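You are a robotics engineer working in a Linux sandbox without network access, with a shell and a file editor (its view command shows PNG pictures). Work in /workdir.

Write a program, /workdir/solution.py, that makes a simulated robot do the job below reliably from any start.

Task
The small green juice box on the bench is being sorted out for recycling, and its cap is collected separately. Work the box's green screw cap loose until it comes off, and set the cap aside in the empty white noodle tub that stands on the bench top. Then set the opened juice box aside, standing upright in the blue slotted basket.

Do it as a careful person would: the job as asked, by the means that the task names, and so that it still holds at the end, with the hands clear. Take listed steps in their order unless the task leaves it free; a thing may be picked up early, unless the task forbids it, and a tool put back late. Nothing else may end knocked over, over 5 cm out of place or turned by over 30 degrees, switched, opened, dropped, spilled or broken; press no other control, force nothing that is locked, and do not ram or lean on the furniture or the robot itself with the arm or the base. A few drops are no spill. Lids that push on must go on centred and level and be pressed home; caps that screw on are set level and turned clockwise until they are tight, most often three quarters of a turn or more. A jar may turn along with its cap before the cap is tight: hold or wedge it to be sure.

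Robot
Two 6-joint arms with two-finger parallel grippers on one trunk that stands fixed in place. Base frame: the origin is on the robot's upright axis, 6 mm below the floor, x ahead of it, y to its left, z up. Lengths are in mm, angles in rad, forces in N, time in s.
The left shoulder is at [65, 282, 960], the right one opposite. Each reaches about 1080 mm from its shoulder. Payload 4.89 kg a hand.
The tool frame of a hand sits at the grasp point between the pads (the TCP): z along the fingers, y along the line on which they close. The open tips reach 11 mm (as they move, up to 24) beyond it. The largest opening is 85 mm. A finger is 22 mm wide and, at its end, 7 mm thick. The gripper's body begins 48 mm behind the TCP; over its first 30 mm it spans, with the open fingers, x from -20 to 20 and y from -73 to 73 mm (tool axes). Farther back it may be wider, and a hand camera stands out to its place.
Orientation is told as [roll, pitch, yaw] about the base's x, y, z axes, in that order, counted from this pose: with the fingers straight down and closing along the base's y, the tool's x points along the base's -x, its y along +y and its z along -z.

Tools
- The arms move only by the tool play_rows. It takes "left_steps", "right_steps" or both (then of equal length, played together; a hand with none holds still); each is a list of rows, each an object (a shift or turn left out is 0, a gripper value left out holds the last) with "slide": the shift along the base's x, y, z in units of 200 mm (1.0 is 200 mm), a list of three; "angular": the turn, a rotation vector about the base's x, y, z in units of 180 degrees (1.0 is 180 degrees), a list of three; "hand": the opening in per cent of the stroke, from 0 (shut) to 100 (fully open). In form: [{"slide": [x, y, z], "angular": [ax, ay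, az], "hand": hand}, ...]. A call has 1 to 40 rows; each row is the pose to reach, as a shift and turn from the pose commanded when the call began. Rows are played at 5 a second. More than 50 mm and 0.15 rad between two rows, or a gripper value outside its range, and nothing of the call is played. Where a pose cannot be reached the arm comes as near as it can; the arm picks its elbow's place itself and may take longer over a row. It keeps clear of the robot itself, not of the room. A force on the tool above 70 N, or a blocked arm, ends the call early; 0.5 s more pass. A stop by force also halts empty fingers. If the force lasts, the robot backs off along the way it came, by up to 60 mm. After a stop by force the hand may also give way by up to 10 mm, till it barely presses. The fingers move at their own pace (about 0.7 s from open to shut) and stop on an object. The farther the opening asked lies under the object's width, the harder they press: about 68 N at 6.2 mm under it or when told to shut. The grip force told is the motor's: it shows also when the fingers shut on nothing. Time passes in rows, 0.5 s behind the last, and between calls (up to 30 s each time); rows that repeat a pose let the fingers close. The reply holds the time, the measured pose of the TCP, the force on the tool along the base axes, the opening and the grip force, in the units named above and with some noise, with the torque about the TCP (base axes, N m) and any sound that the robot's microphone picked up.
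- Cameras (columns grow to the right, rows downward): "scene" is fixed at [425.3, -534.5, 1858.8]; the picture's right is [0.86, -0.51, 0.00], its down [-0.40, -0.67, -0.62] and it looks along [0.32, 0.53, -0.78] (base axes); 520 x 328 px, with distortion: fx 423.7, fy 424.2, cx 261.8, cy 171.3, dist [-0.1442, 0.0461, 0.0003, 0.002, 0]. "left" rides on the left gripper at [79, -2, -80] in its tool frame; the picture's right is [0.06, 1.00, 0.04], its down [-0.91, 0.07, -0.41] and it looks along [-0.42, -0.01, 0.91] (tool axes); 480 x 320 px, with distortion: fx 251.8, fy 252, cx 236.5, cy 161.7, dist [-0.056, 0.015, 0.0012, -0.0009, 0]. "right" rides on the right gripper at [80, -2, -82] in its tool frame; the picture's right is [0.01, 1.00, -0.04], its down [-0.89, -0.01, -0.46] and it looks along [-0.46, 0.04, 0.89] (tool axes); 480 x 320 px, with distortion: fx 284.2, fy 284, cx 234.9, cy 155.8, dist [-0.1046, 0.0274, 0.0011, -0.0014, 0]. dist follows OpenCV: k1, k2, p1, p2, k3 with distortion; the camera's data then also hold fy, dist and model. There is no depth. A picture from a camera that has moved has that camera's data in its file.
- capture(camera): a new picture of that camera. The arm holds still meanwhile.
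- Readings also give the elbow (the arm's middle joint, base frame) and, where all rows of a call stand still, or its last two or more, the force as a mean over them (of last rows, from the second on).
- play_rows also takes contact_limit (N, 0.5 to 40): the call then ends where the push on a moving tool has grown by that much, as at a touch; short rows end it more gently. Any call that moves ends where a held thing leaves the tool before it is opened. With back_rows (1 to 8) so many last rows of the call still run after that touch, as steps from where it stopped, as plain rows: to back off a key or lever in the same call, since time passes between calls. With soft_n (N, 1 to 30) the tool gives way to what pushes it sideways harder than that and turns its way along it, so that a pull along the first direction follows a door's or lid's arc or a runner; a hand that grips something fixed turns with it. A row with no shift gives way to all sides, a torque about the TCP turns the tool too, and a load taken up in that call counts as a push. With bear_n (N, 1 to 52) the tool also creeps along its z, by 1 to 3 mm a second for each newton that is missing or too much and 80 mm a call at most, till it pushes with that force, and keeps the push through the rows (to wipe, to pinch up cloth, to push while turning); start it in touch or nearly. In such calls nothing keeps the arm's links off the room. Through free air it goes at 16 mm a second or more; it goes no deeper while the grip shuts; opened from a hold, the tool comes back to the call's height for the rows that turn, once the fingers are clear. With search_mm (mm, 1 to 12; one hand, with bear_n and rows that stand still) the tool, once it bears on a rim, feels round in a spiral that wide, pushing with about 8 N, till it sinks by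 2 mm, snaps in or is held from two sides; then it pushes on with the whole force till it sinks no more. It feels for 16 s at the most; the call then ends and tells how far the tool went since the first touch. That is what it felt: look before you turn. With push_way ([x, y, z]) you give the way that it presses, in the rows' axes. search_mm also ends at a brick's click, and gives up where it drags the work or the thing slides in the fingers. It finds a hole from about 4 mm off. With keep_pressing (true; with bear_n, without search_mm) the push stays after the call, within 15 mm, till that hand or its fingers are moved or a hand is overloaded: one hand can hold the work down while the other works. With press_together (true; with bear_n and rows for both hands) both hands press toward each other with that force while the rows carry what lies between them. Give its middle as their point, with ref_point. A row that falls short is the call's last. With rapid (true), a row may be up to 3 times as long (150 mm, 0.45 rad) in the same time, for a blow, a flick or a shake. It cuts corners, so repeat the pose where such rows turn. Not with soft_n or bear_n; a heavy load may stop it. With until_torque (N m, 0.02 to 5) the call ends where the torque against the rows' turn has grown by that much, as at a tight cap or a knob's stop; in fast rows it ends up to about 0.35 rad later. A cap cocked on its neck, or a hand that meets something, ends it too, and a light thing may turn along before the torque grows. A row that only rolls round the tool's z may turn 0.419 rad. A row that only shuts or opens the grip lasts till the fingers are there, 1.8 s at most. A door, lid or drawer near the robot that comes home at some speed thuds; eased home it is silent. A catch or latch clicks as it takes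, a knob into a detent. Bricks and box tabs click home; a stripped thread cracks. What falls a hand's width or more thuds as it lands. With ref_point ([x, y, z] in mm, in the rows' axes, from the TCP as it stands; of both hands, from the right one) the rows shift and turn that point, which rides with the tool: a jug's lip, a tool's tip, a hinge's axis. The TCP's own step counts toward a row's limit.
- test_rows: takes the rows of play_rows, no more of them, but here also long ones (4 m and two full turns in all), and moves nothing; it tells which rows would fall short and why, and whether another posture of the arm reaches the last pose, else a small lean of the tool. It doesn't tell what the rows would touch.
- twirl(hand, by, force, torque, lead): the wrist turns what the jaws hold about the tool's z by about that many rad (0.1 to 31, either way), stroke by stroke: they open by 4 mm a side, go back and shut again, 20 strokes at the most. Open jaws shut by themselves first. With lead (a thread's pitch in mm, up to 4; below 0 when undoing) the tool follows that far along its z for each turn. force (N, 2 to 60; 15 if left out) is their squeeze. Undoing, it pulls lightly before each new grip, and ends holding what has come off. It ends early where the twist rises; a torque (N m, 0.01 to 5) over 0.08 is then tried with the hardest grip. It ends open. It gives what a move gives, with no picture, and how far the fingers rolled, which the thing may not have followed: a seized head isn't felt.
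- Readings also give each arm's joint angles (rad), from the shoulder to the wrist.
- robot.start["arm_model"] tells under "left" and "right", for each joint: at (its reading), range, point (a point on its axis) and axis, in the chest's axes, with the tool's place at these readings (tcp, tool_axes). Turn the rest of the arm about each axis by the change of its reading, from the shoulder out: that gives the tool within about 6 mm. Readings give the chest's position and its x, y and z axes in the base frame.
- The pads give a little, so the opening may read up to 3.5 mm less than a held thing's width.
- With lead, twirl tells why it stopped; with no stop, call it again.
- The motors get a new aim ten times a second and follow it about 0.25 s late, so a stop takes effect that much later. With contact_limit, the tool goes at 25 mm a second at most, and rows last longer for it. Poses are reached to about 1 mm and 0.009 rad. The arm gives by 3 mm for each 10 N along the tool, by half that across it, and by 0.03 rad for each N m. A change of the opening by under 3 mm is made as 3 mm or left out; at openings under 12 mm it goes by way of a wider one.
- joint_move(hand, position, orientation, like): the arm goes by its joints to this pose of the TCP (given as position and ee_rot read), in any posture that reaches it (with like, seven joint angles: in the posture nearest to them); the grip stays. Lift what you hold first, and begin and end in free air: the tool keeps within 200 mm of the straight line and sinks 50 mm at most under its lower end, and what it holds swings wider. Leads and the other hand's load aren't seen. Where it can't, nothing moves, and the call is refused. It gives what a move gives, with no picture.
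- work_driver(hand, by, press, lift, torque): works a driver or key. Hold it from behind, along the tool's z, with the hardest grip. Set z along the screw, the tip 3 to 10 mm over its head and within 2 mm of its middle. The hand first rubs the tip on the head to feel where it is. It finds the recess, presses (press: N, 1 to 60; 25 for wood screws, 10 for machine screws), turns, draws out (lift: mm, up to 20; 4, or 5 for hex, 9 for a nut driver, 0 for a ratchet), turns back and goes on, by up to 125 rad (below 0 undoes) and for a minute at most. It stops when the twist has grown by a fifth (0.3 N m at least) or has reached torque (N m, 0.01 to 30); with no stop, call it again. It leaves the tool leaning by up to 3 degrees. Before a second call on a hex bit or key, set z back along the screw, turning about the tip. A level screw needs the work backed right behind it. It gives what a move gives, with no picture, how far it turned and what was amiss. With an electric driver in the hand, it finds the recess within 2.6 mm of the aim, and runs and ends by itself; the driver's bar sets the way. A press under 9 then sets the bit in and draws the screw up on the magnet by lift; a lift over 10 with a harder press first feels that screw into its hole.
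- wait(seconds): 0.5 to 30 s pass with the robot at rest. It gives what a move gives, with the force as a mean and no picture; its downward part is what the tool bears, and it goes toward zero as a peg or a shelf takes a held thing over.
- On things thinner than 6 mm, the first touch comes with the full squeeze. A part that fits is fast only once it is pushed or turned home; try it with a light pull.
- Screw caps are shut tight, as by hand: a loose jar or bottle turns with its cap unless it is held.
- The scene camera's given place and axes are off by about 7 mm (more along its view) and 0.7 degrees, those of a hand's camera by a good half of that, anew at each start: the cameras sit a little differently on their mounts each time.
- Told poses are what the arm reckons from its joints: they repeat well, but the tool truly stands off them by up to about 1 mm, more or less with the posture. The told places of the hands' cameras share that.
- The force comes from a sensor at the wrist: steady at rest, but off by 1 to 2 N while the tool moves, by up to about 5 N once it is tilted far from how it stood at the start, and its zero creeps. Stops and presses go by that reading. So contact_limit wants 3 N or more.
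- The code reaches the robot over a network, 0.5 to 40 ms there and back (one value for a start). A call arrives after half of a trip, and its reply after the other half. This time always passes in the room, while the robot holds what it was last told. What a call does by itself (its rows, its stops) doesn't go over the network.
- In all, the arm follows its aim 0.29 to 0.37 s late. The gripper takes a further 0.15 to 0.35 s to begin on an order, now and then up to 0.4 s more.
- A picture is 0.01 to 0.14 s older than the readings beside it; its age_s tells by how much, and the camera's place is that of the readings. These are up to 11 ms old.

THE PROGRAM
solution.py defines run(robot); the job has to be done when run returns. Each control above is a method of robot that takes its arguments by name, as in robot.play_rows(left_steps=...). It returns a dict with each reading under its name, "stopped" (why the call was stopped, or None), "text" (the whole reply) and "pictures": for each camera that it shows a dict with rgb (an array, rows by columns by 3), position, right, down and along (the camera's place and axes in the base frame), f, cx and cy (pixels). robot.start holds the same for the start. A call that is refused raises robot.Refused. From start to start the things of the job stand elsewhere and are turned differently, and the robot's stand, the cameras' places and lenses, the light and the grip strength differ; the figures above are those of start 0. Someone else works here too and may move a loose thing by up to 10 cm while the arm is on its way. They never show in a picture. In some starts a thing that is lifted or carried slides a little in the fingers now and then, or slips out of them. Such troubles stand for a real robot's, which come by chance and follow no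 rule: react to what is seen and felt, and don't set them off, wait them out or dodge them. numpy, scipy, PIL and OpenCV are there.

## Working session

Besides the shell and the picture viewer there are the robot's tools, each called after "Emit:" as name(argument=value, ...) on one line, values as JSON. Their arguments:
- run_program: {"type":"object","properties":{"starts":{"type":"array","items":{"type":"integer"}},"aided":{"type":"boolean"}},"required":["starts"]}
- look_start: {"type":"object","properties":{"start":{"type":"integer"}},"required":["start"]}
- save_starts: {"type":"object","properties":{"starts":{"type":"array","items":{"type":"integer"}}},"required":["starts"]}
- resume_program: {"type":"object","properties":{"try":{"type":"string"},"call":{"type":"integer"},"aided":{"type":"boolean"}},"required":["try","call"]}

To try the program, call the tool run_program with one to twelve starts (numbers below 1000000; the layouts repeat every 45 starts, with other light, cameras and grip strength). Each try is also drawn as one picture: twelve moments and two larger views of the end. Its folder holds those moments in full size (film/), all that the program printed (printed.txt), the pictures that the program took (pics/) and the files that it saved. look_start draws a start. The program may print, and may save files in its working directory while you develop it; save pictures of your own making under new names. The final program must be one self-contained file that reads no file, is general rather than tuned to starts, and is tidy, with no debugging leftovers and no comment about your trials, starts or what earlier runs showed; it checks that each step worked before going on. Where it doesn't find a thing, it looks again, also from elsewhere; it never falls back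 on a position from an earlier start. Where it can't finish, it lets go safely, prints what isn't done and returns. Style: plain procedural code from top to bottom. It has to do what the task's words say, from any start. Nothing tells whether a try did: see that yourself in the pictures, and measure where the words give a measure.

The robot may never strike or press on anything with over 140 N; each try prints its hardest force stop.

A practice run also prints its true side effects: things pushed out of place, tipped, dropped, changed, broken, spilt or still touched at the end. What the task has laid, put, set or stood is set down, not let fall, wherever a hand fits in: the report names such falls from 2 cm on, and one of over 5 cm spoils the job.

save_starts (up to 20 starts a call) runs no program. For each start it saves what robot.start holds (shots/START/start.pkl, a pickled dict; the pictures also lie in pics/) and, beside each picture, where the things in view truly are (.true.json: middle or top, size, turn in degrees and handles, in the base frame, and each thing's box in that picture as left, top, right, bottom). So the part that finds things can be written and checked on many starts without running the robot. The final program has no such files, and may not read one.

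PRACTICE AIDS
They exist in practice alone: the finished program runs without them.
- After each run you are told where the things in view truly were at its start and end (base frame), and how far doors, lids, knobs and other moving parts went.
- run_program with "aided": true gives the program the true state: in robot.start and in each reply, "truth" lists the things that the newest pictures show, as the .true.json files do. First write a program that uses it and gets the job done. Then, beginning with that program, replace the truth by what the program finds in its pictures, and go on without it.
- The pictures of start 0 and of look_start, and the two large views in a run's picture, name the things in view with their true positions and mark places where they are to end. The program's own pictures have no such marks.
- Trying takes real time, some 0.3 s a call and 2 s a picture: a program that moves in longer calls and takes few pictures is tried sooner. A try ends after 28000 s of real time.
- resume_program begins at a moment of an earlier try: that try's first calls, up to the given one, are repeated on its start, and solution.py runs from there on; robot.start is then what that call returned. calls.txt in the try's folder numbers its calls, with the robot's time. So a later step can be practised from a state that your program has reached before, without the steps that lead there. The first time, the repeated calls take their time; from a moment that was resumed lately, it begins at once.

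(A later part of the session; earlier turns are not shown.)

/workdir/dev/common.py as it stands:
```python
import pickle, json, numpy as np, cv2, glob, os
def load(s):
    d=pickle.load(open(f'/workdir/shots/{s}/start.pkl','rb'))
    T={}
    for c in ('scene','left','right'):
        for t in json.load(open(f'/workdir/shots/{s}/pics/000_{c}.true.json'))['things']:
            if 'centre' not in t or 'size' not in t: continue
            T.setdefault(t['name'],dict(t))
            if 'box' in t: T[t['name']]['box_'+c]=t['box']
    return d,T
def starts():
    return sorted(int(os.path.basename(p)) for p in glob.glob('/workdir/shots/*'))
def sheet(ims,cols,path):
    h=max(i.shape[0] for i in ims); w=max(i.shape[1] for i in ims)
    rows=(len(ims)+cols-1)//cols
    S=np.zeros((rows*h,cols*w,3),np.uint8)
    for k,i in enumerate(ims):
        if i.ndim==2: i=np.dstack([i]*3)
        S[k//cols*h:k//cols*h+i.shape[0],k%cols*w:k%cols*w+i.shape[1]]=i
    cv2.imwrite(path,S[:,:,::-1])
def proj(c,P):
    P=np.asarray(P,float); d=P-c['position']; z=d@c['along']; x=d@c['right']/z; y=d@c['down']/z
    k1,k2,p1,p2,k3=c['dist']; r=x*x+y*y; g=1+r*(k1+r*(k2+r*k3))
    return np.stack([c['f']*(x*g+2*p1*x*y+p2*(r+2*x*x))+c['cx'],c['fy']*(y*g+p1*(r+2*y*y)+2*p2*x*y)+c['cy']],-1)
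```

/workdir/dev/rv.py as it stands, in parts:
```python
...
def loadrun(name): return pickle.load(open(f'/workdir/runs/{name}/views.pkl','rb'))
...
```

View /workdir/view/b.png

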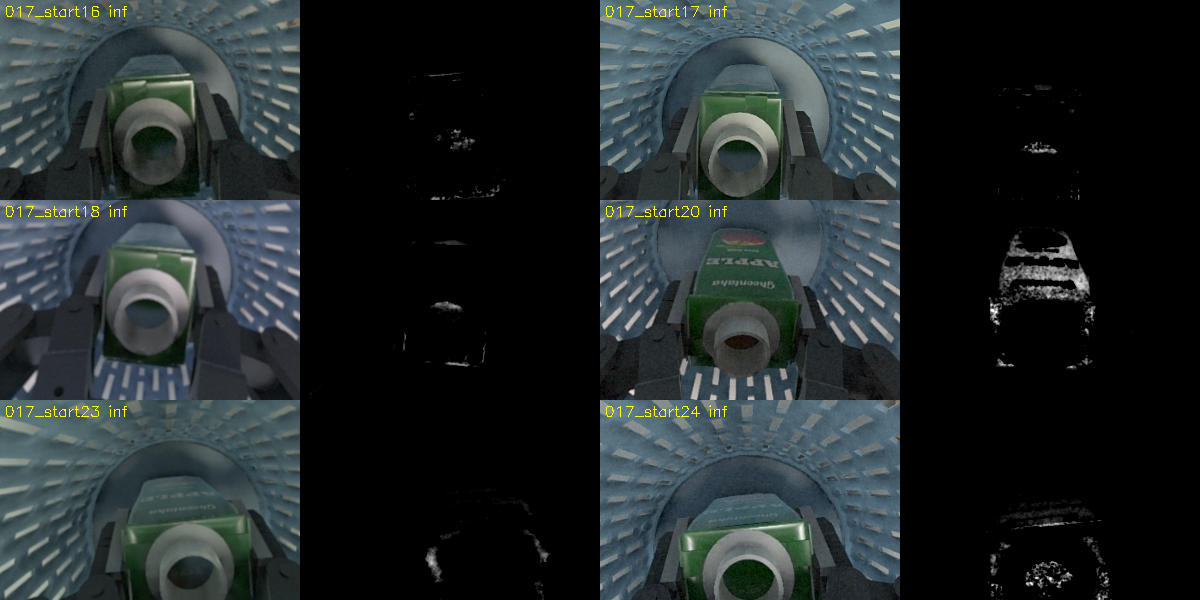

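```bash
cd /workdir/dev && cat > s4.py <<'EOF'
from rv import *
def grey_of(rgb,start=None):
    logs = np.log(cv2.GaussianBlur(rgb.astype(np.float32), (0, 0), 0.7) + 8)
    light = logs.mean(axis=2); tint = logs[..., 1:2] - logs[..., ::2]
    greys = tint[light > np.percentile(light, 40)]
    grey = np.median(greys, axis=0) if start is None else start
    for spread in (0.2, 0.1, 0.06)[start is not None:]:
        near = np.linalg.norm(greys - grey, axis=1) < spread
        grey = np.median(greys[near], axis=0) if near.any() else grey
    return grey
for n in ('017_start16','017_start18','017_start23','017_start24','018_start29'):
    V=[v for v in loadrun(n)['V'] if v['camera']=='right']
    G=np.array([grey_of(v['rgb']) for v in V]); g0=np.median(G[:3],axis=0)
    G2=np.array([grey_of(v['rgb'],g0) for v in V])
    print(n,(100*g0).round(),' '.join(f'{a:.0f},{b:.0f}' for a,b in 100*(G-g0)),'|',' '.join(f'{a:.0f},{b:.0f}' for a,b in 100*(G2-g0)[-3:]))
EOF
python s4.py
```

```text
017_start16 [ 1. 11.] 1,-1 0,1 -1,0 -1,1 -1,0 -1,2 -1,2 -0,1 -1,2 -1,1 -0,1 -1,2 25,-16 -1,1 | -1,1 0,0 -1,1
017_start18 [-2. -4.] 0,0 -1,1 1,-1 -2,2 -2,2 -3,3 -3,3 -2,2 -2,3 -2,3 -1,2 -2,3 20,-20 -2,3 | -2,3 -0,0 -2,3
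017_start23 [ 9. 11.] 1,-0 -0,0 0,0 -1,1 -1,1 -1,2 -1,1 -1,1 -2,2 -1,1 -1,1 -1,1 23,-16 -1,1 | -1,1 -1,-1 -1,1
017_start24 [4. 2.] 2,-2 -0,0 0,0 -0,1 -0,0 -1,1 -1,1 -1,1 -0,1 -1,1 -0,1 -1,1 28,-18 -1,1 | -1,1 0,-0 -1,1
018_start29 [4. 4.] 1,-0 -0,0 0,0 -1,1 -0,1 -0,0 -1,1 -1,1 -1,0 -1,1 -1,1 0,-0 -1,1 26,-20 -1,1 | -1,1 1,-1 -1,1
```

```bash
cd /workdir/dev && ls && wc -l p*.py && cat build.sh inj.sh && cat p1_motion.py
```

```text
a.py
an.py
an2.sh
b.py
b1.py
b2.py
b3.py
build.sh
c.py
c1.py
c2.py
c3.py
c4.py
c5.py
c6.py
c7.py
c8.py
common.py
e1.py
e2.py
e3.py
e4.py
e5.py
e6.py
e7.py
e8.py
e9.py
ed.py
inj.sh
k1.py
l1.py
lib0.py
mock.py
old
p1_motion.py
p2_vision.py
p3_plan.py
p4_task.py
p5_debug.py
rv.py
s1.py
s2.py
s3.py
s4.py
st.py
t1.py
t2.py
t3.py
t4.py
vis.py
  352 p1_motion.py
  423 p2_vision.py
  256 p3_plan.py
  439 p4_task.py
   78 p5_debug.py
 1548 total
#!/bin/bash
cd /workdir/dev
cat p1_motion.py p2_vision.py p3_plan.py p4_task.py ${1-p5_debug.py} > ../solution.py && python -m py_compile ../solution.py && wc -l ../solution.py
#!/bin/bash
cd /workdir/dev
(cat p1_motion.py p2_vision.py p3_plan.py p4_task.py; echo "MODE='$1'; TILT=${2-0}"; cat e8.py p5_debug.py) > ../solution.py
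"""Unscrew the juice box's cap, lay the cap in the noodle tub, stand the box in the blue basket.

The right hand holds the box from the side while the left hand twirls the cap off. A box that
stands where the two hands cannot work on it is first carried to a free spot by its cap.
Lengths are in mm. A pose is a pair (position, rotation matrix) in the base frame.
"""
from itertools import product
from types import SimpleNamespace

import cv2
import numpy as np
from scipy import ndimage
from scipy.spatial.distance import cdist
from scipy.spatial.transform import Rotation

UP = np.array([0.0, 0.0, 1.0])
TOOL_DOWN = np.diag([-1.0, 1.0, -1.0])
SIDE = {"left": -1, "right": 1}
OTHER = {"left": "right", "right": "left"}
OPEN = 85.0
UPPER_ARM, FOREARM, WRIST_OFFSET, WRIST_LINK, TOOL_LENGTH = 425.0, 392.0, 134.0, 100.0, 242.0
ARM_RADIUS, CAMERA_BALL = 48.0, (80.0, 0.0, -98.0, 22.0)

# Usual sizes of the things. The cameras measure a scale for each.
BOX_LENGTH, BOX_WIDTH, BOX_EDGE_WIDTH, BOX_SHOULDER = 46.8, 36.5, 33.3, 105.7
FLANGE_RADIUS, FLANGE_TOP, NECK_WIDTH, NECK_TOP = 16.6, 106.5, 24.0, 118.0
CAP_WIDTH, CAP_BOTTOM, CAP_TOP = 27.0, 110.5, 121.5
CAP_BALLS = np.array([[-7.0, 0.0, 20.0, 9.0], [7.0, 0.0, 20.0, 9.0]])
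VESSELS = {
    "tub": SimpleNamespace(height=85.0, rim=61.0, foot=47.0, mouth=55.0, floor=44.0),
    "basket": SimpleNamespace(height=210.0, rim=103.5, foot=70.0, mouth=94.0, floor=66.0),
}
RIM_WIDTH, RIM_RADIUS = 12.0, 95.0
# How far from the right shoulder the basket may stand for that hand to get down into it.
BASKET_REACH = 972.0
# The share of a fitted outline that must lie on edges for a thing to count as seen: from afar, close by.
GLIMPSED, SEEN = 0.36, 0.56


# ---------------------------------------------------------------- geometry

def unit(v):
    return v / np.maximum(np.linalg.norm(v, axis=-1, keepdims=True), 1e-9)


def turn(vector):
    return Rotation.from_rotvec(vector).as_matrix()


def turn_vector(matrix):
    return Rotation.from_matrix(matrix).as_rotvec()


def yawed(degrees):
    return turn(UP * np.radians(degrees))


def heading(v):
    return np.degrees(np.arctan2(v[1], v[0]))


def apart(a, b):
    """Distance between two points as seen from above."""
    return np.hypot(a[0] - b[0], a[1] - b[1])


def pointing(azimuth, lean, roll=0.0):
    """Tool axes with the fingers leaning toward an azimuth. At roll 0 the camera is below them."""
    return yawed(azimuth) @ turn([0, -np.radians(lean), 0]) @ TOOL_DOWN @ yawed(roll)


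def shifted(pose, shift):
    return pose[0] + shift, pose[1]


def backed(pose, distance):
    return shifted(pose, -distance * pose[1][:, 2])


def carried(pose, old, new):
    """Where a pose goes when it rides with a thing from the thing's old pose to its new one."""
    rotation = new[1] @ old[1].T
    return new[0] + rotation @ (pose[0] - old[0]), rotation @ pose[1]


def upright(pose):
    return pose[1][2, 2] > 0.9


def circle(radius, height, count=48):
    angle = np.arange(count) * 2 * np.pi / count
    return np.column_stack([radius * np.cos(angle), radius * np.sin(angle), np.full(count, height)])


# ---------------------------------------------------------------- the robot's shape and reach

def shoulder(hand):
    return np.array([60.0, -420.0 * SIDE[hand], 960.0])


def tip_reach(gap):
    """How far the finger tips stand out beyond the TCP at an opening."""
    return np.sqrt(57.15 ** 2 - (gap / 2 - 5.5) ** 2) - 33.0


def arm_postures(hand, poses):
    """For tool poses: the slack to the arm's limits, the last joint's angle, balls round the arm."""
    places, axes = np.array([p for p, _ in poses]), np.array([r for _, r in poses])
    side, tool_x, tool_z = SIDE[hand], axes[:, :, 0], axes[:, :, 2]
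    wrist = places - TOOL_LENGTH * tool_z - shoulder(hand)
    pan = (np.arctan2(wrist[:, 1], wrist[:, 0])
           - side * np.arcsin(np.minimum(WRIST_OFFSET / np.hypot(wrist[:, 0], wrist[:, 1]), 1)))
    ahead = np.column_stack([np.cos(pan), np.sin(pan), 0 * pan])
    across = np.column_stack([-np.sin(pan), np.cos(pan), 0 * pan])
    link = unit(np.cross(tool_z, across))
    end = wrist - WRIST_LINK * link - WRIST_OFFSET * side * across
    span = np.linalg.norm(end, axis=1)
    bend = np.arccos(np.clip((span ** 2 - UPPER_ARM ** 2 - FOREARM ** 2) / (2 * UPPER_ARM * FOREARM), -1, 1))
    lift = (np.arctan2((end * ahead).sum(1), end[:, 2])
            - np.arctan2(FOREARM * np.sin(bend), UPPER_ARM + FOREARM * np.cos(bend)))
    rise = np.arctan2(link[:, 2], (link * ahead).sum(1))
    roll = side * np.arctan2((np.cross(tool_x, link) * tool_z).sum(1), -(link * tool_x).sum(1))
    elbow = UPPER_ARM * (np.sin(lift)[:, None] * ahead + np.cos(lift)[:, None] * UP)
    balls = [wrist, wrist + 20 * link, wrist - 50 * link, wrist - 100 * link, wrist - 120 * link,
             end + 67 * side * across, end - 20 * side * across]
    balls += [end + share * (elbow - end) for share in (0, 0.15, 0.3, 0.45, 0.6, 0.8, 1)]
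    balls = np.stack(balls, axis=1) + shoulder(hand)
    toward_forearm = -side * (tool_z * across).sum(1)
    to_camera = np.linalg.norm(balls[:, 3:] - (places + axes @ CAMERA_BALL[:3])[:, None], axis=2).min(axis=1)
    slack = np.min([UPPER_ARM + FOREARM - span, span - 330, 200 * (4.76 - lift - bend - rise),
                    200 * (rise + 0.7), 400 * (3.05 - abs(roll)), 300 * (0.79 - toward_forearm),
                    300 * (0.93 + toward_forearm), to_camera - ARM_RADIUS - CAMERA_BALL[3]], axis=0)
    return slack, roll, balls


def hand_balls(gap):
    """Balls (x, y, z, radius) in the tool frame that cover fingers, body and camera."""
    half, tip = gap / 2, tip_reach(gap)
    joint, knuckle = np.array([half + 20, tip - 46]), np.array([53 + 0.1 * gap, -63 - 0.28 * gap])
    balls = [(0, 0, z, 38) for z in (-135, -165, -195)]
    balls += [(*point, 9) for point in circle(29, -113, 8)]
    balls += [CAMERA_BALL, (52, 0, -114, 10)]
    for s in (-1, 1):
        balls += [(x, s * (half + 6), tip - back, 7) for x in (-5, 5) for back in (7, 19, 31)]
        balls += [(x, s * joint[0], joint[1], 10) for x in (-6, 6)]
        balls += [(0, s * y, z, 9) for y, z in np.linspace(joint, knuckle, 4)[1:]]
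        balls += [(0, s * 14, -68, 20), (0, s * 22, -88, 20), (-42, s * 8, -93, 13), (-42, s * 8, -111, 13)]
    return np.array(balls, float)


def robot_balls(hand, poses, tool_balls):
    """Centres and radii of the balls round an arm and its tool at each pose, and the arm's slack."""
    slack, _, arm = arm_postures(hand, poses)
    tool = np.array([p + tool_balls[:, :3] @ r.T for p, r in poses])
    radii = np.concatenate([np.full(arm.shape[1], ARM_RADIUS), tool_balls[:, 3]])
    return np.concatenate([arm, tool], axis=1), radii, slack


def other_arm(job, hand, resting=False):
    """Centres and radii of the balls round the other arm, as it stands or at rest."""
    other = OTHER[hand]
    pose = rest_pose(job, other) if resting else tool_pose(job, other)
    centres, radii, _ = robot_balls(other, [pose], hand_balls(opening(job, other)))
    return centres[0], radii


def box_balls(job, grasp):
    """Balls round the box in the frame of a tool that holds it."""
    foot, axes = job.pose["box"]
    points = np.array(list(product((-12, 12), (-8, 8), np.linspace(9, 97, 6)))) * job.scale["box"]
    return np.column_stack([(foot + points @ axes.T - grasp[0]) @ grasp[1], np.full(len(points), 14.0)])


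# ---------------------------------------------------------------- free room

def supposing(job, **poses):
    """A copy of the job in which some things stand elsewhere, or are left out if given as None."""
    moved = {name: pose for name, pose in {**job.pose, **poses}.items() if pose is not None}
    return SimpleNamespace(**{**vars(job), "pose": moved})


def in_basket(job, point):
    return apart(point, job.pose["basket"][0]) < VESSELS["basket"].foot


def distance_to_vessel(job, name, points):
    """Distance to the wall of the tub or the basket, from inside or outside."""
    size, scale = VESSELS[name], job.scale[name]
    local = (points - job.pose[name][0]) / scale
    radial, height = np.hypot(local[..., 0], local[..., 1]), local[..., 2]
    inner = np.interp(height, [0, size.height], [size.floor, size.mouth])
    outer = np.interp(height, [0, size.height - 25, size.height - 10], [size.foot, size.mouth, size.rim])
    beside = np.maximum(np.maximum(inner - radial, radial - outer), 0)
    return scale * np.hypot(beside, np.maximum(height - size.height, 0))


def distance_to_box(job, points):
    foot, axes = job.pose["box"]
    half = np.array([BOX_LENGTH + 3, BOX_WIDTH + 2, CAP_TOP]) / 2 * job.scale["box"]
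    return np.linalg.norm(np.maximum(abs((points - foot) @ axes - UP * half[2]) - half, 0), axis=-1)


def distance_to_edge(job, points):
    return points[..., 0] - np.polyval(job.edge, points[..., 1])


def distance_to_clutter(job, points):
    cells = (points - job.clutter.origin) / job.clutter.cell
    return ndimage.map_coordinates(job.clutter.distance, np.moveaxis(cells, -1, 0), order=1, mode="nearest")


def room(job, hand, poses, gap, load=None, other_resting=True):
    """Free room at each pose: the least of the arm's slack and the distances to all things."""
    balls = hand_balls(gap)
    centres, radii, slack = robot_balls(hand, poses, balls if load is None else np.vstack([balls, load]))
    distances = [distance_to_vessel(job, name, centres) for name in VESSELS if name in job.pose]
    if job.clutter is not None:
        # The map of the clutter errs on the large side, so reaching into it counts for less.
        spare = distance_to_clutter(job, centres) - radii
        distances.append(radii + np.maximum(spare, 7 + 0.05 * spare))
    if "box" in job.pose and (load is None or load is CAP_BALLS):
        distances.append(distance_to_box(job, centres))
    theirs, their_radii = other_arm(job, hand, other_resting)
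    between = cdist(centres.reshape(-1, 3), theirs) - their_radii
    distances.append(between.min(axis=1).reshape(centres.shape[:2]))
    free = np.minimum(slack, (np.min(distances, axis=0) - radii).min(axis=1))
    own = len(radii) - (0 if load is None else len(load))
    return np.minimum(free, 5 * (centres[:, :own, 2] - radii[:own] - job.bench).min(axis=1))


def line(hand, start, goal, step=15.0, turn_step=0.1):
    """Poses after start up to goal, turning the way that the last joint's range allows."""
    (p0, r0), (p1, r1) = start, goal
    normal = np.cross(r0[:, 2], r1[:, 2])
    swing = unit(normal) * np.arctan2(np.linalg.norm(normal), r0[:, 2] @ r1[:, 2])
    twist = turn_vector((turn(swing) @ r0).T @ r1)[2]
    rolls = arm_postures(hand, [start, goal])[1]
    laps = round((SIDE[hand] * (rolls[1] - rolls[0]) - twist) / (2 * np.pi))
    swing, twist = (swing, twist + 2 * np.pi * laps) if laps else (turn_vector(r1 @ r0.T), 0.0)
    count = int(max(np.linalg.norm(p1 - p0) / step, np.hypot(np.linalg.norm(swing), twist) / turn_step)) + 1
    shares = np.arange(1, count + 1)[:, None] / count
    return list(zip(p0 + shares * (p1 - p0), turn(shares * swing) @ r0 @ turn(shares * UP * twist)))


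def find_route(job, hand, start, goal, gap, load=None, margin=20.0, level=False):
    """Corner poses of a short free way to a goal, or None. With level, the load is never tilted."""
    def free(poses):
        places = np.array([p for p, _ in poses])
        needed = np.min([np.full(len(poses), margin)] + [
            at_end - 2 + 0.08 * np.maximum(np.linalg.norm(places - end[0], axis=1) - 40, 0)
            for end, at_end in zip((start, goal), at_ends)], axis=0)
        untilted = not level or all((r @ start[1][2])[2] > 0.995 for _, r in poses)
        return untilted and bool(np.all(room(job, hand, poses, gap, load, other_resting=False) >= needed))

    def corners(end):
        back = unit((shoulder(hand) - end[0]) * [1, 1, 0])
        shifts = [UP * rise + back * pull for rise in (0, 40, 90, 150, 220, 300) for pull in (0, 50, 120, 250)]
        shifts += [-distance * end[1][:, 2] for distance in (60, 130, 220)]
        return [shifted(end, shift) for shift in shifts if free(line(hand, end, shifted(end, shift)))]

    def length(pair):
        return np.linalg.norm(np.diff([start[0], pair[0][0], pair[1][0], goal[0]], axis=0), axis=1).sum()

    at_ends = room(job, hand, [start, goal], gap, load, other_resting=False)
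    if free(line(hand, start, goal)):
        return [goal]
    for first, second in sorted(product(corners(start), corners(goal)), key=length):
        if free(line(hand, first, second)):
            return [first, second, goal]
    return None


# ---------------------------------------------------------------- moving

def tool_pose(job, hand):
    axes = Rotation.from_euler("xyz", job.now[hand + "_ee_rot"]).as_matrix() @ TOOL_DOWN
    return np.array(job.now[hand + "_position"], float), axes


def opening(job, hand):
    return job.now[hand + "_finger_gap"]


def squeeze(job, hand):
    return job.now[hand + "_grip_force"]


def holds(job, hand, width):
    return squeeze(job, hand) > 5 and abs(opening(job, hand) - width) < 6


def play(job, hand, poses, test_first=False, **options):
    """Play poses as rows. Returns why the arm stopped early, or None."""
    origin = tool_pose(job, hand)
    while poses:
        rows = []
        for place, axes in poses[:40]:
            angular = turn_vector(axes @ origin[1].T) / np.pi
            if np.linalg.norm(angular) > 0.9:
                break
            rows.append({"slide": ((place - origin[0]) / 200).tolist(), "angular": angular.tolist()})
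        if test_first and "fall short" in job.robot.test_rows(**{hand + "_steps": rows})["text"]:
            return "out of reach"
        job.now = job.robot.play_rows(**{hand + "_steps": rows}, **options)
        if "blocked" in (job.now["stopped"] or ""):
            raise RuntimeError(job.now["stopped"])
        if job.now["stopped"]:
            return job.now["stopped"]
        origin, poses = poses[len(rows) - 1], poses[len(rows):]
    return None


def slide(job, hand, goal, step=12.0, **options):
    """Go straight to a pose. Returns why the arm stopped early, or None."""
    return play(job, hand, line(hand, tool_pose(job, hand), goal, step), **options)


def travel(job, hand, goal, level=False):
    """Go to a pose round all known things, more slowly with a load. True if the hand got there."""
    start, load = tool_pose(job, hand), job.load[hand]
    for margin in (25.0, 15.0, 7.0):
        route = find_route(job, hand, start, goal, opening(job, hand), load, margin, level)
        if route:
            pace = (42.0, 0.13) if load is None else (22.0, 0.08)
            poses = [pose for a, b in zip([start] + route, route) for pose in line(hand, a, b, *pace)]
            stopped = play(job, hand, poses, test_first=True)
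            return not stopped and np.linalg.norm(tool_pose(job, hand)[0] - goal[0]) < 5
    return False


def set_opening(job, hand, gap):
    row = {"hand": float(np.clip(100 * gap / OPEN, 0, 100))}
    job.now = job.robot.play_rows(**{hand + "_steps": [row]})


def close_on(job, hand, width, force):
    """Close on a thing of about this width, a little at a time, till the squeeze has reached force."""
    set_opening(job, hand, width + 1)
    for gap in width - np.arange(3.5, 13, 3):
        set_opening(job, hand, gap)
        if squeeze(job, hand) >= force:
            break
    return holds(job, hand, width)


def rest_pose(job, hand):
    return np.array([540.0, -380.0 * SIDE[hand], job.bench + 340]), TOOL_DOWN


def rest(job, hand):
    if np.linalg.norm(tool_pose(job, hand)[0] - rest_pose(job, hand)[0]) > 10:
        travel(job, hand, rest_pose(job, hand))
```

```bash
cd /workdir/dev && cat p2_vision.py
```

```text
# ---------------------------------------------------------------- pictures

def project(view, points):
    """Pixels of points. Those far outside the field of view land outside the picture."""
    local = (points - view.eye) @ view.axes
    depth = np.maximum(local[..., 2], 1e-3)
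    x, y = np.clip(local[..., 0] / depth, -3, 3), np.clip(local[..., 1] / depth, -3, 3)
    k1, k2, p1, p2, k3 = view.dist
    r2 = np.minimum(x * x + y * y, 2.5)
    gain = 1 + r2 * (k1 + r2 * (k2 + r2 * k3))
    return view.centre + view.focal * np.stack([x * gain + 2 * p1 * x * y + p2 * (r2 + 2 * x * x),
                                                y * gain + 2 * p2 * x * y + p1 * (r2 + 2 * y * y)], axis=-1)


def sample(image, pixels):
    return ndimage.map_coordinates(image.astype(np.float32, copy=False), [pixels[..., 1], pixels[..., 0]], order=1)


def ramp(value, low, high):
    return np.clip((value - low) / (high - low), 0, 1)


def read_picture(picture):
    """A picture's camera, and maps of brightness and of the job's colours against the grey bench."""
    logs = np.log(cv2.GaussianBlur(picture["rgb"].astype(np.float32), (0, 0), 0.7) + 8)
    light = logs.mean(axis=2)
    tint = logs[..., 1:2] - logs[..., ::2]
    greys = tint[light > np.percentile(light, 40)]
    grey = np.median(greys, axis=0)
    for spread in (0.2, 0.1, 0.06):
        near = np.linalg.norm(greys - grey, axis=1) < spread
        grey = np.median(greys[near], axis=0) if near.any() else grey
    over_red, over_blue = np.moveaxis(tint - grey, -1, 0)
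    return SimpleNamespace(
        eye=np.array(picture["position"], float), dist=picture["dist"],
        axes=np.column_stack([picture["right"], picture["down"], picture["along"]]),
        focal=np.array([picture["f"], picture["fy"]]), centre=np.array([picture["cx"], picture["cy"]]),
        seen=np.ones(light.shape, np.float32), light=light, colour=np.hypot(over_red, over_blue),
        green=ramp(np.minimum(np.minimum(over_red, 1.5 * over_blue), 2.2 * over_red - over_blue), 0.05, 0.6),
        blue=ramp(np.minimum(over_red - over_blue, 0.1 - 2.5 * over_blue), 0.15, 0.5), red=ramp(-over_red, 0.12, 0.4))


def hide(view, centres, radii):
    """Mark the part of a picture that balls cover as not seen."""
    depths = (centres - view.eye) @ view.axes[:, 2]
    for pixel, depth, radius in zip(project(view, centres), depths, radii):
        if depth > radius + 3:
            cv2.circle(view.seen, tuple(int(v) for v in pixel), int(1.3 * view.focal[0] * radius / depth + 3), 0, -1)


def past_basket(view):
    """A copy of a view in which what the blue basket covers counts as not seen."""
    return SimpleNamespace(**{**vars(view), "seen": view.seen * (disc_mean(view.blue, 3) < 0.45)})


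def into_basket(job, view):
    """A copy of a view in which only what shows through the basket's mouth counts as seen."""
    mouth = job.pose["basket"][0] + circle(RIM_RADIUS - RIM_WIDTH / 2, VESSELS["basket"].height)
    shown = cv2.fillConvexPoly(np.zeros_like(view.seen), cv2.convexHull(project(view, mouth).astype(np.int32)), 1)
    return SimpleNamespace(**{**vars(view), "seen": view.seen * shown})


# ---------------------------------------------------------------- fitting outlines
# A shape is a list of convex parts (corners, shade), drawn in order. The shade is 1 where the map
# that is fitted is high, 0 where it is low like the background, and None where it can be either.

def block(xs, ys, zs):
    return np.array(list(product(xs, ys, zs)), float)


def drum(radius, low, high):
    return np.vstack([circle(radius, low), circle(radius, high)])


def finger_shape(_eye):
    """The pads of the fully open hand, in the tool frame."""
    pad = block((-9.4, 9.4), (42.5, 49), (-26, 11))
    pad[:, 1] -= 0.5 * (pad[:, 2] < 0)
    parts = [(pad, 1), (block((9.4,), (48.5, 58), (-26, 9.5)), None), (block((-15, 15), (36, 58), (-34, -22)), None)]
    return [(corners * [1, s, 1], shade) for s in (-1, 1) for corners, shade in parts]


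def tub_shape(_eye):
    return [(circle(VESSELS["tub"].rim, VESSELS["tub"].height), 1)]


def basket_shape(_eye):
    size = VESSELS["basket"]
    return [(np.vstack([circle(size.foot, 2), circle(size.mouth, size.height - 10)]), 1),
            (drum(size.rim, size.height - 9, size.height - 3), 1)]


def box_shape(eye, capped=True):
    """The box as seen from a point in its own frame. Its glossy sides look grey at a grazing angle."""
    x, y, top = BOX_LENGTH / 2, BOX_EDGE_WIDTH / 2, BOX_SHOULDER
    sight = unit(eye - UP * top / 2)
    body = [(block((-x, x), (s * y,), (0, top)), 1 if s * sight[1] > 0.55 else None)
            for s in (-1, 1) if s * sight[1] > 0.35]
    body += [(block((s * x,), (-y, y), (0, top)), None) for s in (-1, 1) if s * sight[0] > 0.35]
    cap, neck = drum(CAP_WIDTH / 2 - 0.6, CAP_BOTTOM - 0.6, CAP_TOP - 2.3), drum(NECK_WIDTH / 2, FLANGE_TOP, NECK_TOP)
    spout = [(circle(FLANGE_RADIUS, FLANGE_TOP), 0), (cap, 1) if capped else (neck, None)]
    if eye[2] > top:
        return body + [(block((-x, x), (-y, y), (top,)), 1)] + spout
    return spout + body + [(block((-x, x), (-y, y), (0,)), None)] * bool(eye[2] < 0)


def spout_shape(_eye):
    """The bare spout from above: a white ring round a dark hole."""
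    return [(circle(FLANGE_RADIUS, FLANGE_TOP), 1), (circle(NECK_WIDTH / 2 - 3, NECK_TOP), 0)]


def front_shape(_eye):
    """The box's broad face: green, with a red apple near the foot."""
    y = BOX_WIDTH / 2
    ends = [(block((-23, 23), (-y, y - 1), (z,)), None) for z in (0, BOX_SHOULDER)]
    return ends + [(block((-21.5, 21.5), (y - 1,), (0, BOX_SHOULDER)), 1), (circle(17, y)[:, [0, 2, 1]] + UP * 27, 0)]


def label_shape(_eye):
    """The box's narrow face: a white label, with a green ear folded over its top."""
    x = BOX_LENGTH / 2 - 1
    return [(block((x,), (-14.5, 14.5), (3, 96.5)), 1), (np.array([[x, -16, 107], [x, 16, 107], [x, 0, 90]]), 0)]


def cap_shape(_eye):
    return [(drum(CAP_WIDTH / 2 - 0.6, 0.5, CAP_TOP - CAP_BOTTOM - 1.5), 1)]


def outline(view, shape, pose, scale):
    """Points on a shape's visible edges, in its own frame, and the normals along which the map falls."""
    hulls, edges = [], []
    for corners, _ in shape:
        pixels = project(view, pose[0] + scale * corners @ pose[1].T)
        order = cv2.convexHull(pixels.astype(np.float32), returnPoints=False)[:, 0]
        ring, loop = pixels[np.append(order, order[0])], corners[np.append(order, order[0])]
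        sides = np.diff(ring, axis=0)
        normals = unit(sides[:, ::-1] * [1, -1])
        along = np.append(0, np.cumsum(np.linalg.norm(sides, axis=1)))
        marks = np.arange(1, along[-1], max(2, along[-1] / 150))
        hulls.append((normals, (normals * ring[:-1]).sum(1)))
        edges.append((np.column_stack([np.interp(marks, along, c) for c in loop.T]),
                      normals[np.searchsorted(along, marks) - 1]))
    points, falls = [np.empty((0, 3))], [np.empty((0, 2))]
    for index, ((_, shade), (local, normals)) in enumerate(zip(shape, edges)):
        if shade is None:
            continue
        outside = project(view, pose[0] + scale * local @ pose[1].T) + normals
        keep, behind = sample(view.seen, outside) > 0.99, np.zeros(len(local))
        for other, (hull_normals, limits) in enumerate(hulls):
            depth = (outside @ hull_normals.T - limits).max(axis=1)
            if other > index:
                keep &= depth > 2
            elif other < index:
                behind[depth < 0] = shade if shape[other][1] is None else shape[other][1]
        keep &= behind != shade
        points.append(local[keep])
        falls.append(normals[keep] * (1 if shade else -1))
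    return np.vstack(points), np.vstack(falls)


def best_shift(views, channel, shape_from, pose, scale, shifts):
    """Of many shifts of a pose, the one at which the shape's outline has most contrast: (contrast, pose)."""
    total, count = np.zeros(len(shifts)), 20
    for view in views:
        local, normals = outline(view, shape_from((view.eye - pose[0]) @ pose[1] / scale), pose, scale)
        pixels, image = project(view, pose[0] + shifts[:, None] + scale * local @ pose[1].T), getattr(view, channel)
        total += np.clip(sample(image, pixels - 2 * normals) - sample(image, pixels + 2 * normals), -0.5, 0.5).sum(1)
        count += len(local)
    return total.max() / count, shifted(pose, shifts[total.argmax()])


def find_edges(image, pixels, normals, reach, contrast, either_way):
    """Along each normal: the offset of the clearest edge near by, and whether there is one."""
    steps = np.arange(-reach - 1, reach + 1.1, 0.5)
    profile = sample(image, pixels[:, None] + steps[:, None] * normals[:, None])
    fall, steps = profile[:, :-4] - profile[:, 4:], steps[2:-2]
    fall = abs(fall) if either_way else np.maximum(fall, 0)
    best = np.argmax(np.sqrt(fall) * (1 - 0.5 * (steps / reach) ** 2), axis=1)
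    peak = fall[np.arange(len(best)), best]
    weight = np.maximum(fall - 0.6 * peak[:, None], 0) * (abs(steps - steps[best, None]) <= 1.5) + 1e-9
    return (weight * steps).sum(1) / weight.sum(1), peak > contrast


def fit_shape(views, channel, shape_from, pose, scale, leeway, contrast=0.12, either_way=False):
    """Shift, swivel and scale a shape till its edges lie on those in the views.

    leeway tells by how much x, y, z, yaw (rad) and scale may be off. Returns the pose, the scale,
    the share of the outline that lies on an edge, and how many points of the outline were in view.
    """
    def placed(change):
        return (pose[0] + change[:3], turn(UP * change[3]) @ pose[1]), scale + change[4]

    def pixels(view, local, change):
        (place, axes), size = placed(change)
        return project(view, place + size * local @ axes.T)

    def misses(change):
        return np.concatenate([((pixels(view, local, change) - found) * normals).sum(1)
                               for view, local, normals, found in matches])

    leeway, change, count = np.maximum(leeway, 1e-6), np.zeros(5), 0
    for reach in (6, 3.5, 2.5):
        matches, count = [], 0
        for view in views:
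            now, size = placed(change)
            local, normals = outline(view, shape_from((view.eye - now[0]) @ now[1] / size), now, size)
            at = pixels(view, local, change)
            offsets, good = find_edges(getattr(view, channel), at, normals, reach, contrast, either_way)
            matches.append((view, local[good], normals[good], (at + offsets[:, None] * normals)[good]))
            count += len(local)
        for _ in range(4):
            miss = misses(change)
            slope = np.column_stack([misses(change + step) - miss for step in np.diag(leeway) * 0.01]) / 0.01
            weight = 1 / (1 + (miss / (0.25 * reach)) ** 2) / 4
            change -= leeway * np.linalg.solve(slope.T @ (weight[:, None] * slope) + np.eye(5),
                                               slope.T @ (weight * miss) + change / leeway)
    return SimpleNamespace(pose=placed(change)[0], scale=placed(change)[1], count=count,
                           support=np.sum(1 - ramp(abs(misses(change)), 0.5, 2)) / max(count, 1))


def fit_near(views, channel, shape_from, poses, scale, span, leeway):
    """Fit a shape, starting from the one of several poses that looks best after a shift within span."""
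    shifts = block(np.arange(-span, span + 1, 2.5), np.arange(-span, span + 1, 2.5), (0,))
    trials = [best_shift(views, channel, shape_from, pose, scale, shifts) for pose in poses]
    return fit_shape(views, channel, shape_from, max(trials, key=lambda trial: trial[0])[1], scale, leeway)


def fit_standing_box(job, views, foot, leeway):
    def shape_from(eye):
        return box_shape(eye, job.capped)

    poses, scale = [(foot, yawed(yaw)) for yaw in range(-90, 90, 10)], job.scale["box"]
    fit = fit_near(views, "green", shape_from, poses, scale, 15, leeway)
    crosswise = fit_near(views, "green", shape_from, [(fit.pose[0], yawed(90) @ fit.pose[1])], scale, 7.5, leeway)
    return fit if fit.support > crosswise.support else crosswise


def fit_lying_box(job, views, area, leeway):
    """Fits of a box that lies on either kind of face, tried at each red apple and each green ear."""
    fits, scale = [], job.scale["box"]
    for colour, mark, radius, channel, shape_from, axes in (
            ("red", (0, BOX_WIDTH / 2, 27), 13, "green", front_shape, turn([np.pi / 2, 0, 0])),
            ("green", (BOX_LENGTH / 2, 0, 103), 7, "light", label_shape, turn([0, -np.pi / 2, 0]))):
        mark = scale * axes @ mark
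        for guess in patch_guesses(views, colour, area, 2 * mark[2], radius):
            poses = [(guess + UP * 2 * mark[2] - yawed(yaw) @ mark, yawed(yaw) @ axes) for yaw in range(0, 360, 5)]
            fits.append(fit_near(views, channel, shape_from, poses, scale, 12.5, leeway))
    return fits


def fit_tub(job, views, foot, leeway):
    """The tub's rim may be lighter or darker than the bench, and the edge of its floor runs close by."""
    fits = [fit_shape(views, "light", tub_shape, (foot + shift, np.eye(3)), job.scale["tub"], leeway, 0.03, True)
            for shift in circle(4, 0, 4)]
    return max(fits, key=lambda fit: fit.support)


# ---------------------------------------------------------------- searching the bench from above

def bench_grid(area, cell):
    """Points that cover a level rectangle, given by its two corners."""
    low, high = area
    x, y = np.meshgrid(np.arange(low[0], high[0], cell), np.arange(low[1], high[1], cell), indexing="ij")
    return np.stack([x, y, np.full(x.shape, low[2])], axis=-1).astype(float)


def disc_mean(image, radius):
    size = 2 * int(radius) + 1
    disc = cv2.getStructuringElement(cv2.MORPH_ELLIPSE, (size, size)).astype(np.float32)
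    return cv2.filter2D(image.astype(np.float32), -1, disc / disc.sum())


def peaks(score, grid, least, spacing, count):
    """The grid points of the highest separate peaks of a score."""
    score, found = score.copy(), []
    while len(found) < count and score.max() > least:
        found.append(grid[np.unravel_index(score.argmax(), score.shape)])
        score[np.linalg.norm(grid - found[-1], axis=-1) < spacing] = -np.inf
    return found


def basket_guesses(views, area):
    """Places where both the foot and the mouth of a basket would look blue."""
    grid, size = bench_grid(area, 5), VESSELS["basket"]
    blue, seen = 0, 0.3
    for view, (height, radius) in product(views, ((0, size.foot), (size.height, size.rim))):
        pixels = project(view, grid + UP * height)
        blue = blue + disc_mean(sample((disc_mean(view.blue, 3) > 0.15) * view.seen, pixels), radius / 5)
        seen = seen + disc_mean(sample(view.seen, pixels), radius / 5)
    return peaks(blue / seen, grid, 0.3, 100, 2)


def tub_guesses(job, views, area):
    """Places where edges at the height of the tub's rim form a ring of its size."""
    cell, size, scale = 2.5, VESSELS["tub"], job.scale["tub"]
    grid, offsets = bench_grid(area, cell), bench_grid(((-75, -75, 0), (76, 76, 0)), cell) @ [1, 1j, 0]
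    ring = np.exp(-0.5 * ((abs(offsets) - size.rim * scale) / 2) ** 2)
    kernel = ring / ring.sum() * np.exp(2j * np.angle(offsets))
    total, weight = 0, 0.4
    for view in views:
        pixels = project(view, grid + UP * size.height * scale)
        seen = ndimage.minimum_filter(sample(view.seen, pixels), 3)
        along_x, along_y = np.gradient(sample(view.light, pixels))
        edges = seen * (along_x + 1j * along_y) ** 2 / (along_x ** 2 + along_y ** 2 + 0.025 ** 2)
        score = sum(cv2.filter2D(part(edges).copy(), -1, part(kernel).copy()) for part in (np.real, np.imag))
        total = total + ndimage.gaussian_filter(ndimage.maximum_filter(score, 3), 0.7)
        weight = weight + cv2.filter2D(seen, -1, abs(kernel))
    return peaks(total / weight, grid, 0.1, 40, 3)


def patch_guesses(views, colour, area, height, radius):
    """Places where the views agree on a small patch of a colour at a height."""
    grid = bench_grid(area, 3)
    least, count = 1, 0
    for view in views:
        pixels = project(view, grid + UP * height)
        seen = disc_mean(sample(view.seen, pixels), radius / 3) > 0.8
        least = np.minimum(least, np.where(seen, disc_mean(sample(getattr(view, colour), pixels), radius / 3), 1))
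        count = count + seen
    least = least * np.minimum(count / min(len(views), 2), 1) ** 0.5
    return peaks(least - disc_mean(least, radius), grid, 0.1, 2 * radius, 5)


def find_thing(job, name, views, area, leeway, inside=False):
    """Fits of a thing in a rectangle, inside or outside the basket; the likeliest first."""
    def fit_round(channel, shape_from, guesses, span):
        return [fit_near(views, channel, shape_from, [(foot, np.eye(3))], job.scale[name], span, leeway)
                for foot in guesses]

    def merit(fit):
        return fit.support * fit.count / (fit.count + 30)

    if name != "basket":
        views = [into_basket(job, view) if inside else past_basket(view) for view in views]
    if name == "basket":
        fits = fit_round("blue", basket_shape, basket_guesses(views, area), 40)
    elif name == "tub":
        fits = [fit_tub(job, views, foot, leeway) for foot in tub_guesses(job, views, area)]
    elif name == "cap":
        fits = sorted(fit_round("green", cap_shape, patch_guesses(views, "green", area, 8, 10), 10), key=merit)[::-1]
    else:
        feet = patch_guesses(views, "green", area, FLANGE_TOP * job.scale["box"], 20)
        fits = [fit_standing_box(job, views, foot, leeway) for foot in feet + [np.mean(area, axis=0)]]
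        if max(map(merit, fits)) < SEEN + 0.1:
            fits += fit_lying_box(job, views, area, leeway)
        fits.sort(key=merit, reverse=True)
    return [fit for fit in fits if fit.count > 20 and fit.support > GLIMPSED]


def find_front_edge(job, views):
    """The bench's front edge as (slope, x at y = 0)."""
    grid = bench_grid(((520, -120, job.bench), (820, 520, job.bench)), 2.5)
    total, weight = 0, 0.5
    for view in views:
        pixels = project(view, grid)
        seen = ndimage.minimum_filter(sample(view.seen, pixels), 5)
        steps = sum(abs(np.gradient(sample(image, pixels), axis=0)) for image in (view.light, view.colour))
        total, weight = total + seen * ndimage.maximum_filter1d(ramp(steps, 0.02, 0.08), 3, axis=0), weight + seen
    lines = block(np.arange(-0.3, 0.3, 0.005), np.arange(530, 810, 2.5), (0,))
    rows = (lines[:, :1] * grid[0, :, 1] + lines[:, 1:2] - grid[0, 0, 0]) / 2.5
    columns = np.broadcast_to(np.arange(grid.shape[1]), rows.shape)
    return lines[ndimage.map_coordinates(total / weight, [rows, columns], order=1).mean(1).argmax(), :2]


def map_clutter(job, views):
    """Signed distances to whatever else stands on the bench: what no view sees the bare bench through."""
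    cell, origin, layers = 10.0, np.array([560.0, -400.0, job.bench + 5]), 25
    cells = origin + cell * np.moveaxis(np.indices((70, 120, 42)), 0, -1)
    known = [job.pose[name][0] + np.vstack([circle(size.foot + 22, 0), circle(size.rim + 8, size.height)])
             for name, size in VESSELS.items()]
    foot, axes = job.pose["box"]
    known.append(foot + block((-36, 36), (-32, 32), (-3, 125)) @ axes.T)
    bare, covered = 0, 0
    for view in views:
        seen = view.seen.copy()
        for corners in known:
            cv2.fillConvexPoly(seen, cv2.convexHull(project(view, corners).astype(np.int32)), 0)
        smooth = cv2.GaussianBlur(view.light, (0, 0), 1)
        rough = disc_mean(abs(smooth - cv2.GaussianBlur(smooth, (0, 0), 3)), 3)
        busy = (view.colour > 0.28) | (rough > 0.035) | (view.light < np.median(view.light) - 0.8)
        pixels = project(view, cells[:, :, :layers])
        seen, busy = sample(seen, pixels) > 0.9, sample(ndimage.binary_closing(busy, iterations=2), pixels) > 0.5
        bare, covered = bare + (seen & ~busy), covered + (seen & busy)
    solid = np.zeros(cells.shape[:3], bool)
    solid[:, :, :layers] = (bare == 0) & (covered >= 2)
    solid &= (distance_to_edge(job, cells) > 30) & (distance_to_box(job, cells) > 16)
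    for layer in range(1, layers):
        below = solid[:, :, layer - 1]
        solid[:, :, layer] &= ndimage.binary_dilation(below) if layer % 2 else below
    solid[-1, :, 0] = True
    distance = ndimage.distance_transform_edt(~solid) - ndimage.distance_transform_edt(solid)
    return SimpleNamespace(origin=origin, cell=cell, distance=cell * (distance - 0.4 * np.sign(distance)))


# ---------------------------------------------------------------- the hand cameras

def calibrate(job, hand, views):
    """Find where a hand's camera truly sits from where it sees the hand's own open fingers."""
    place, axes = views[0].tool
    own = SimpleNamespace(**{**vars(views[0]), "eye": job.mount[hand][0], "axes": axes.T @ views[0].axes})
    own.dark = -np.mean([np.exp(view.light - np.median(view.light)) for view in views], axis=0)
    own.seen = np.ones_like(own.dark)
    steps = np.arange(-15, 15.1, 1.25)
    _, pose = best_shift([own], "dark", finger_shape, (np.zeros(3), np.eye(3)), 1, block(steps, steps, steps[::2]))
    fit = fit_shape([own], "dark", finger_shape, pose, 1, (5, 5, 5, 0, 0), contrast=0.1)
    job.mount[hand] = own.eye - fit.pose[0] * (fit.support > 0.6), own.axes[:, 2]
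    for view in views:
        view.eye = view.tool[0] + view.tool[1] @ job.mount[hand][0]


def look(job, hand, mask_load=True):
    """A new view through a hand's camera, with the robot and what it holds masked out."""
    view = read_picture(job.robot.capture(camera=hand)["pictures"][hand])
    place, axes = view.tool = tool_pose(job, hand)
    view.eye = place + axes @ job.mount[hand][0]
    balls, load = hand_balls(opening(job, hand)), job.load[hand]
    balls = np.vstack([balls[balls[:, 0] < 40]] + [load] * (mask_load and load is not None))
    hide(view, place + balls[:, :3] @ axes.T, balls[:, 3])
    centres, radii = other_arm(job, hand)
    hide(view, centres[radii > 30], radii[radii > 30])
    return view
```

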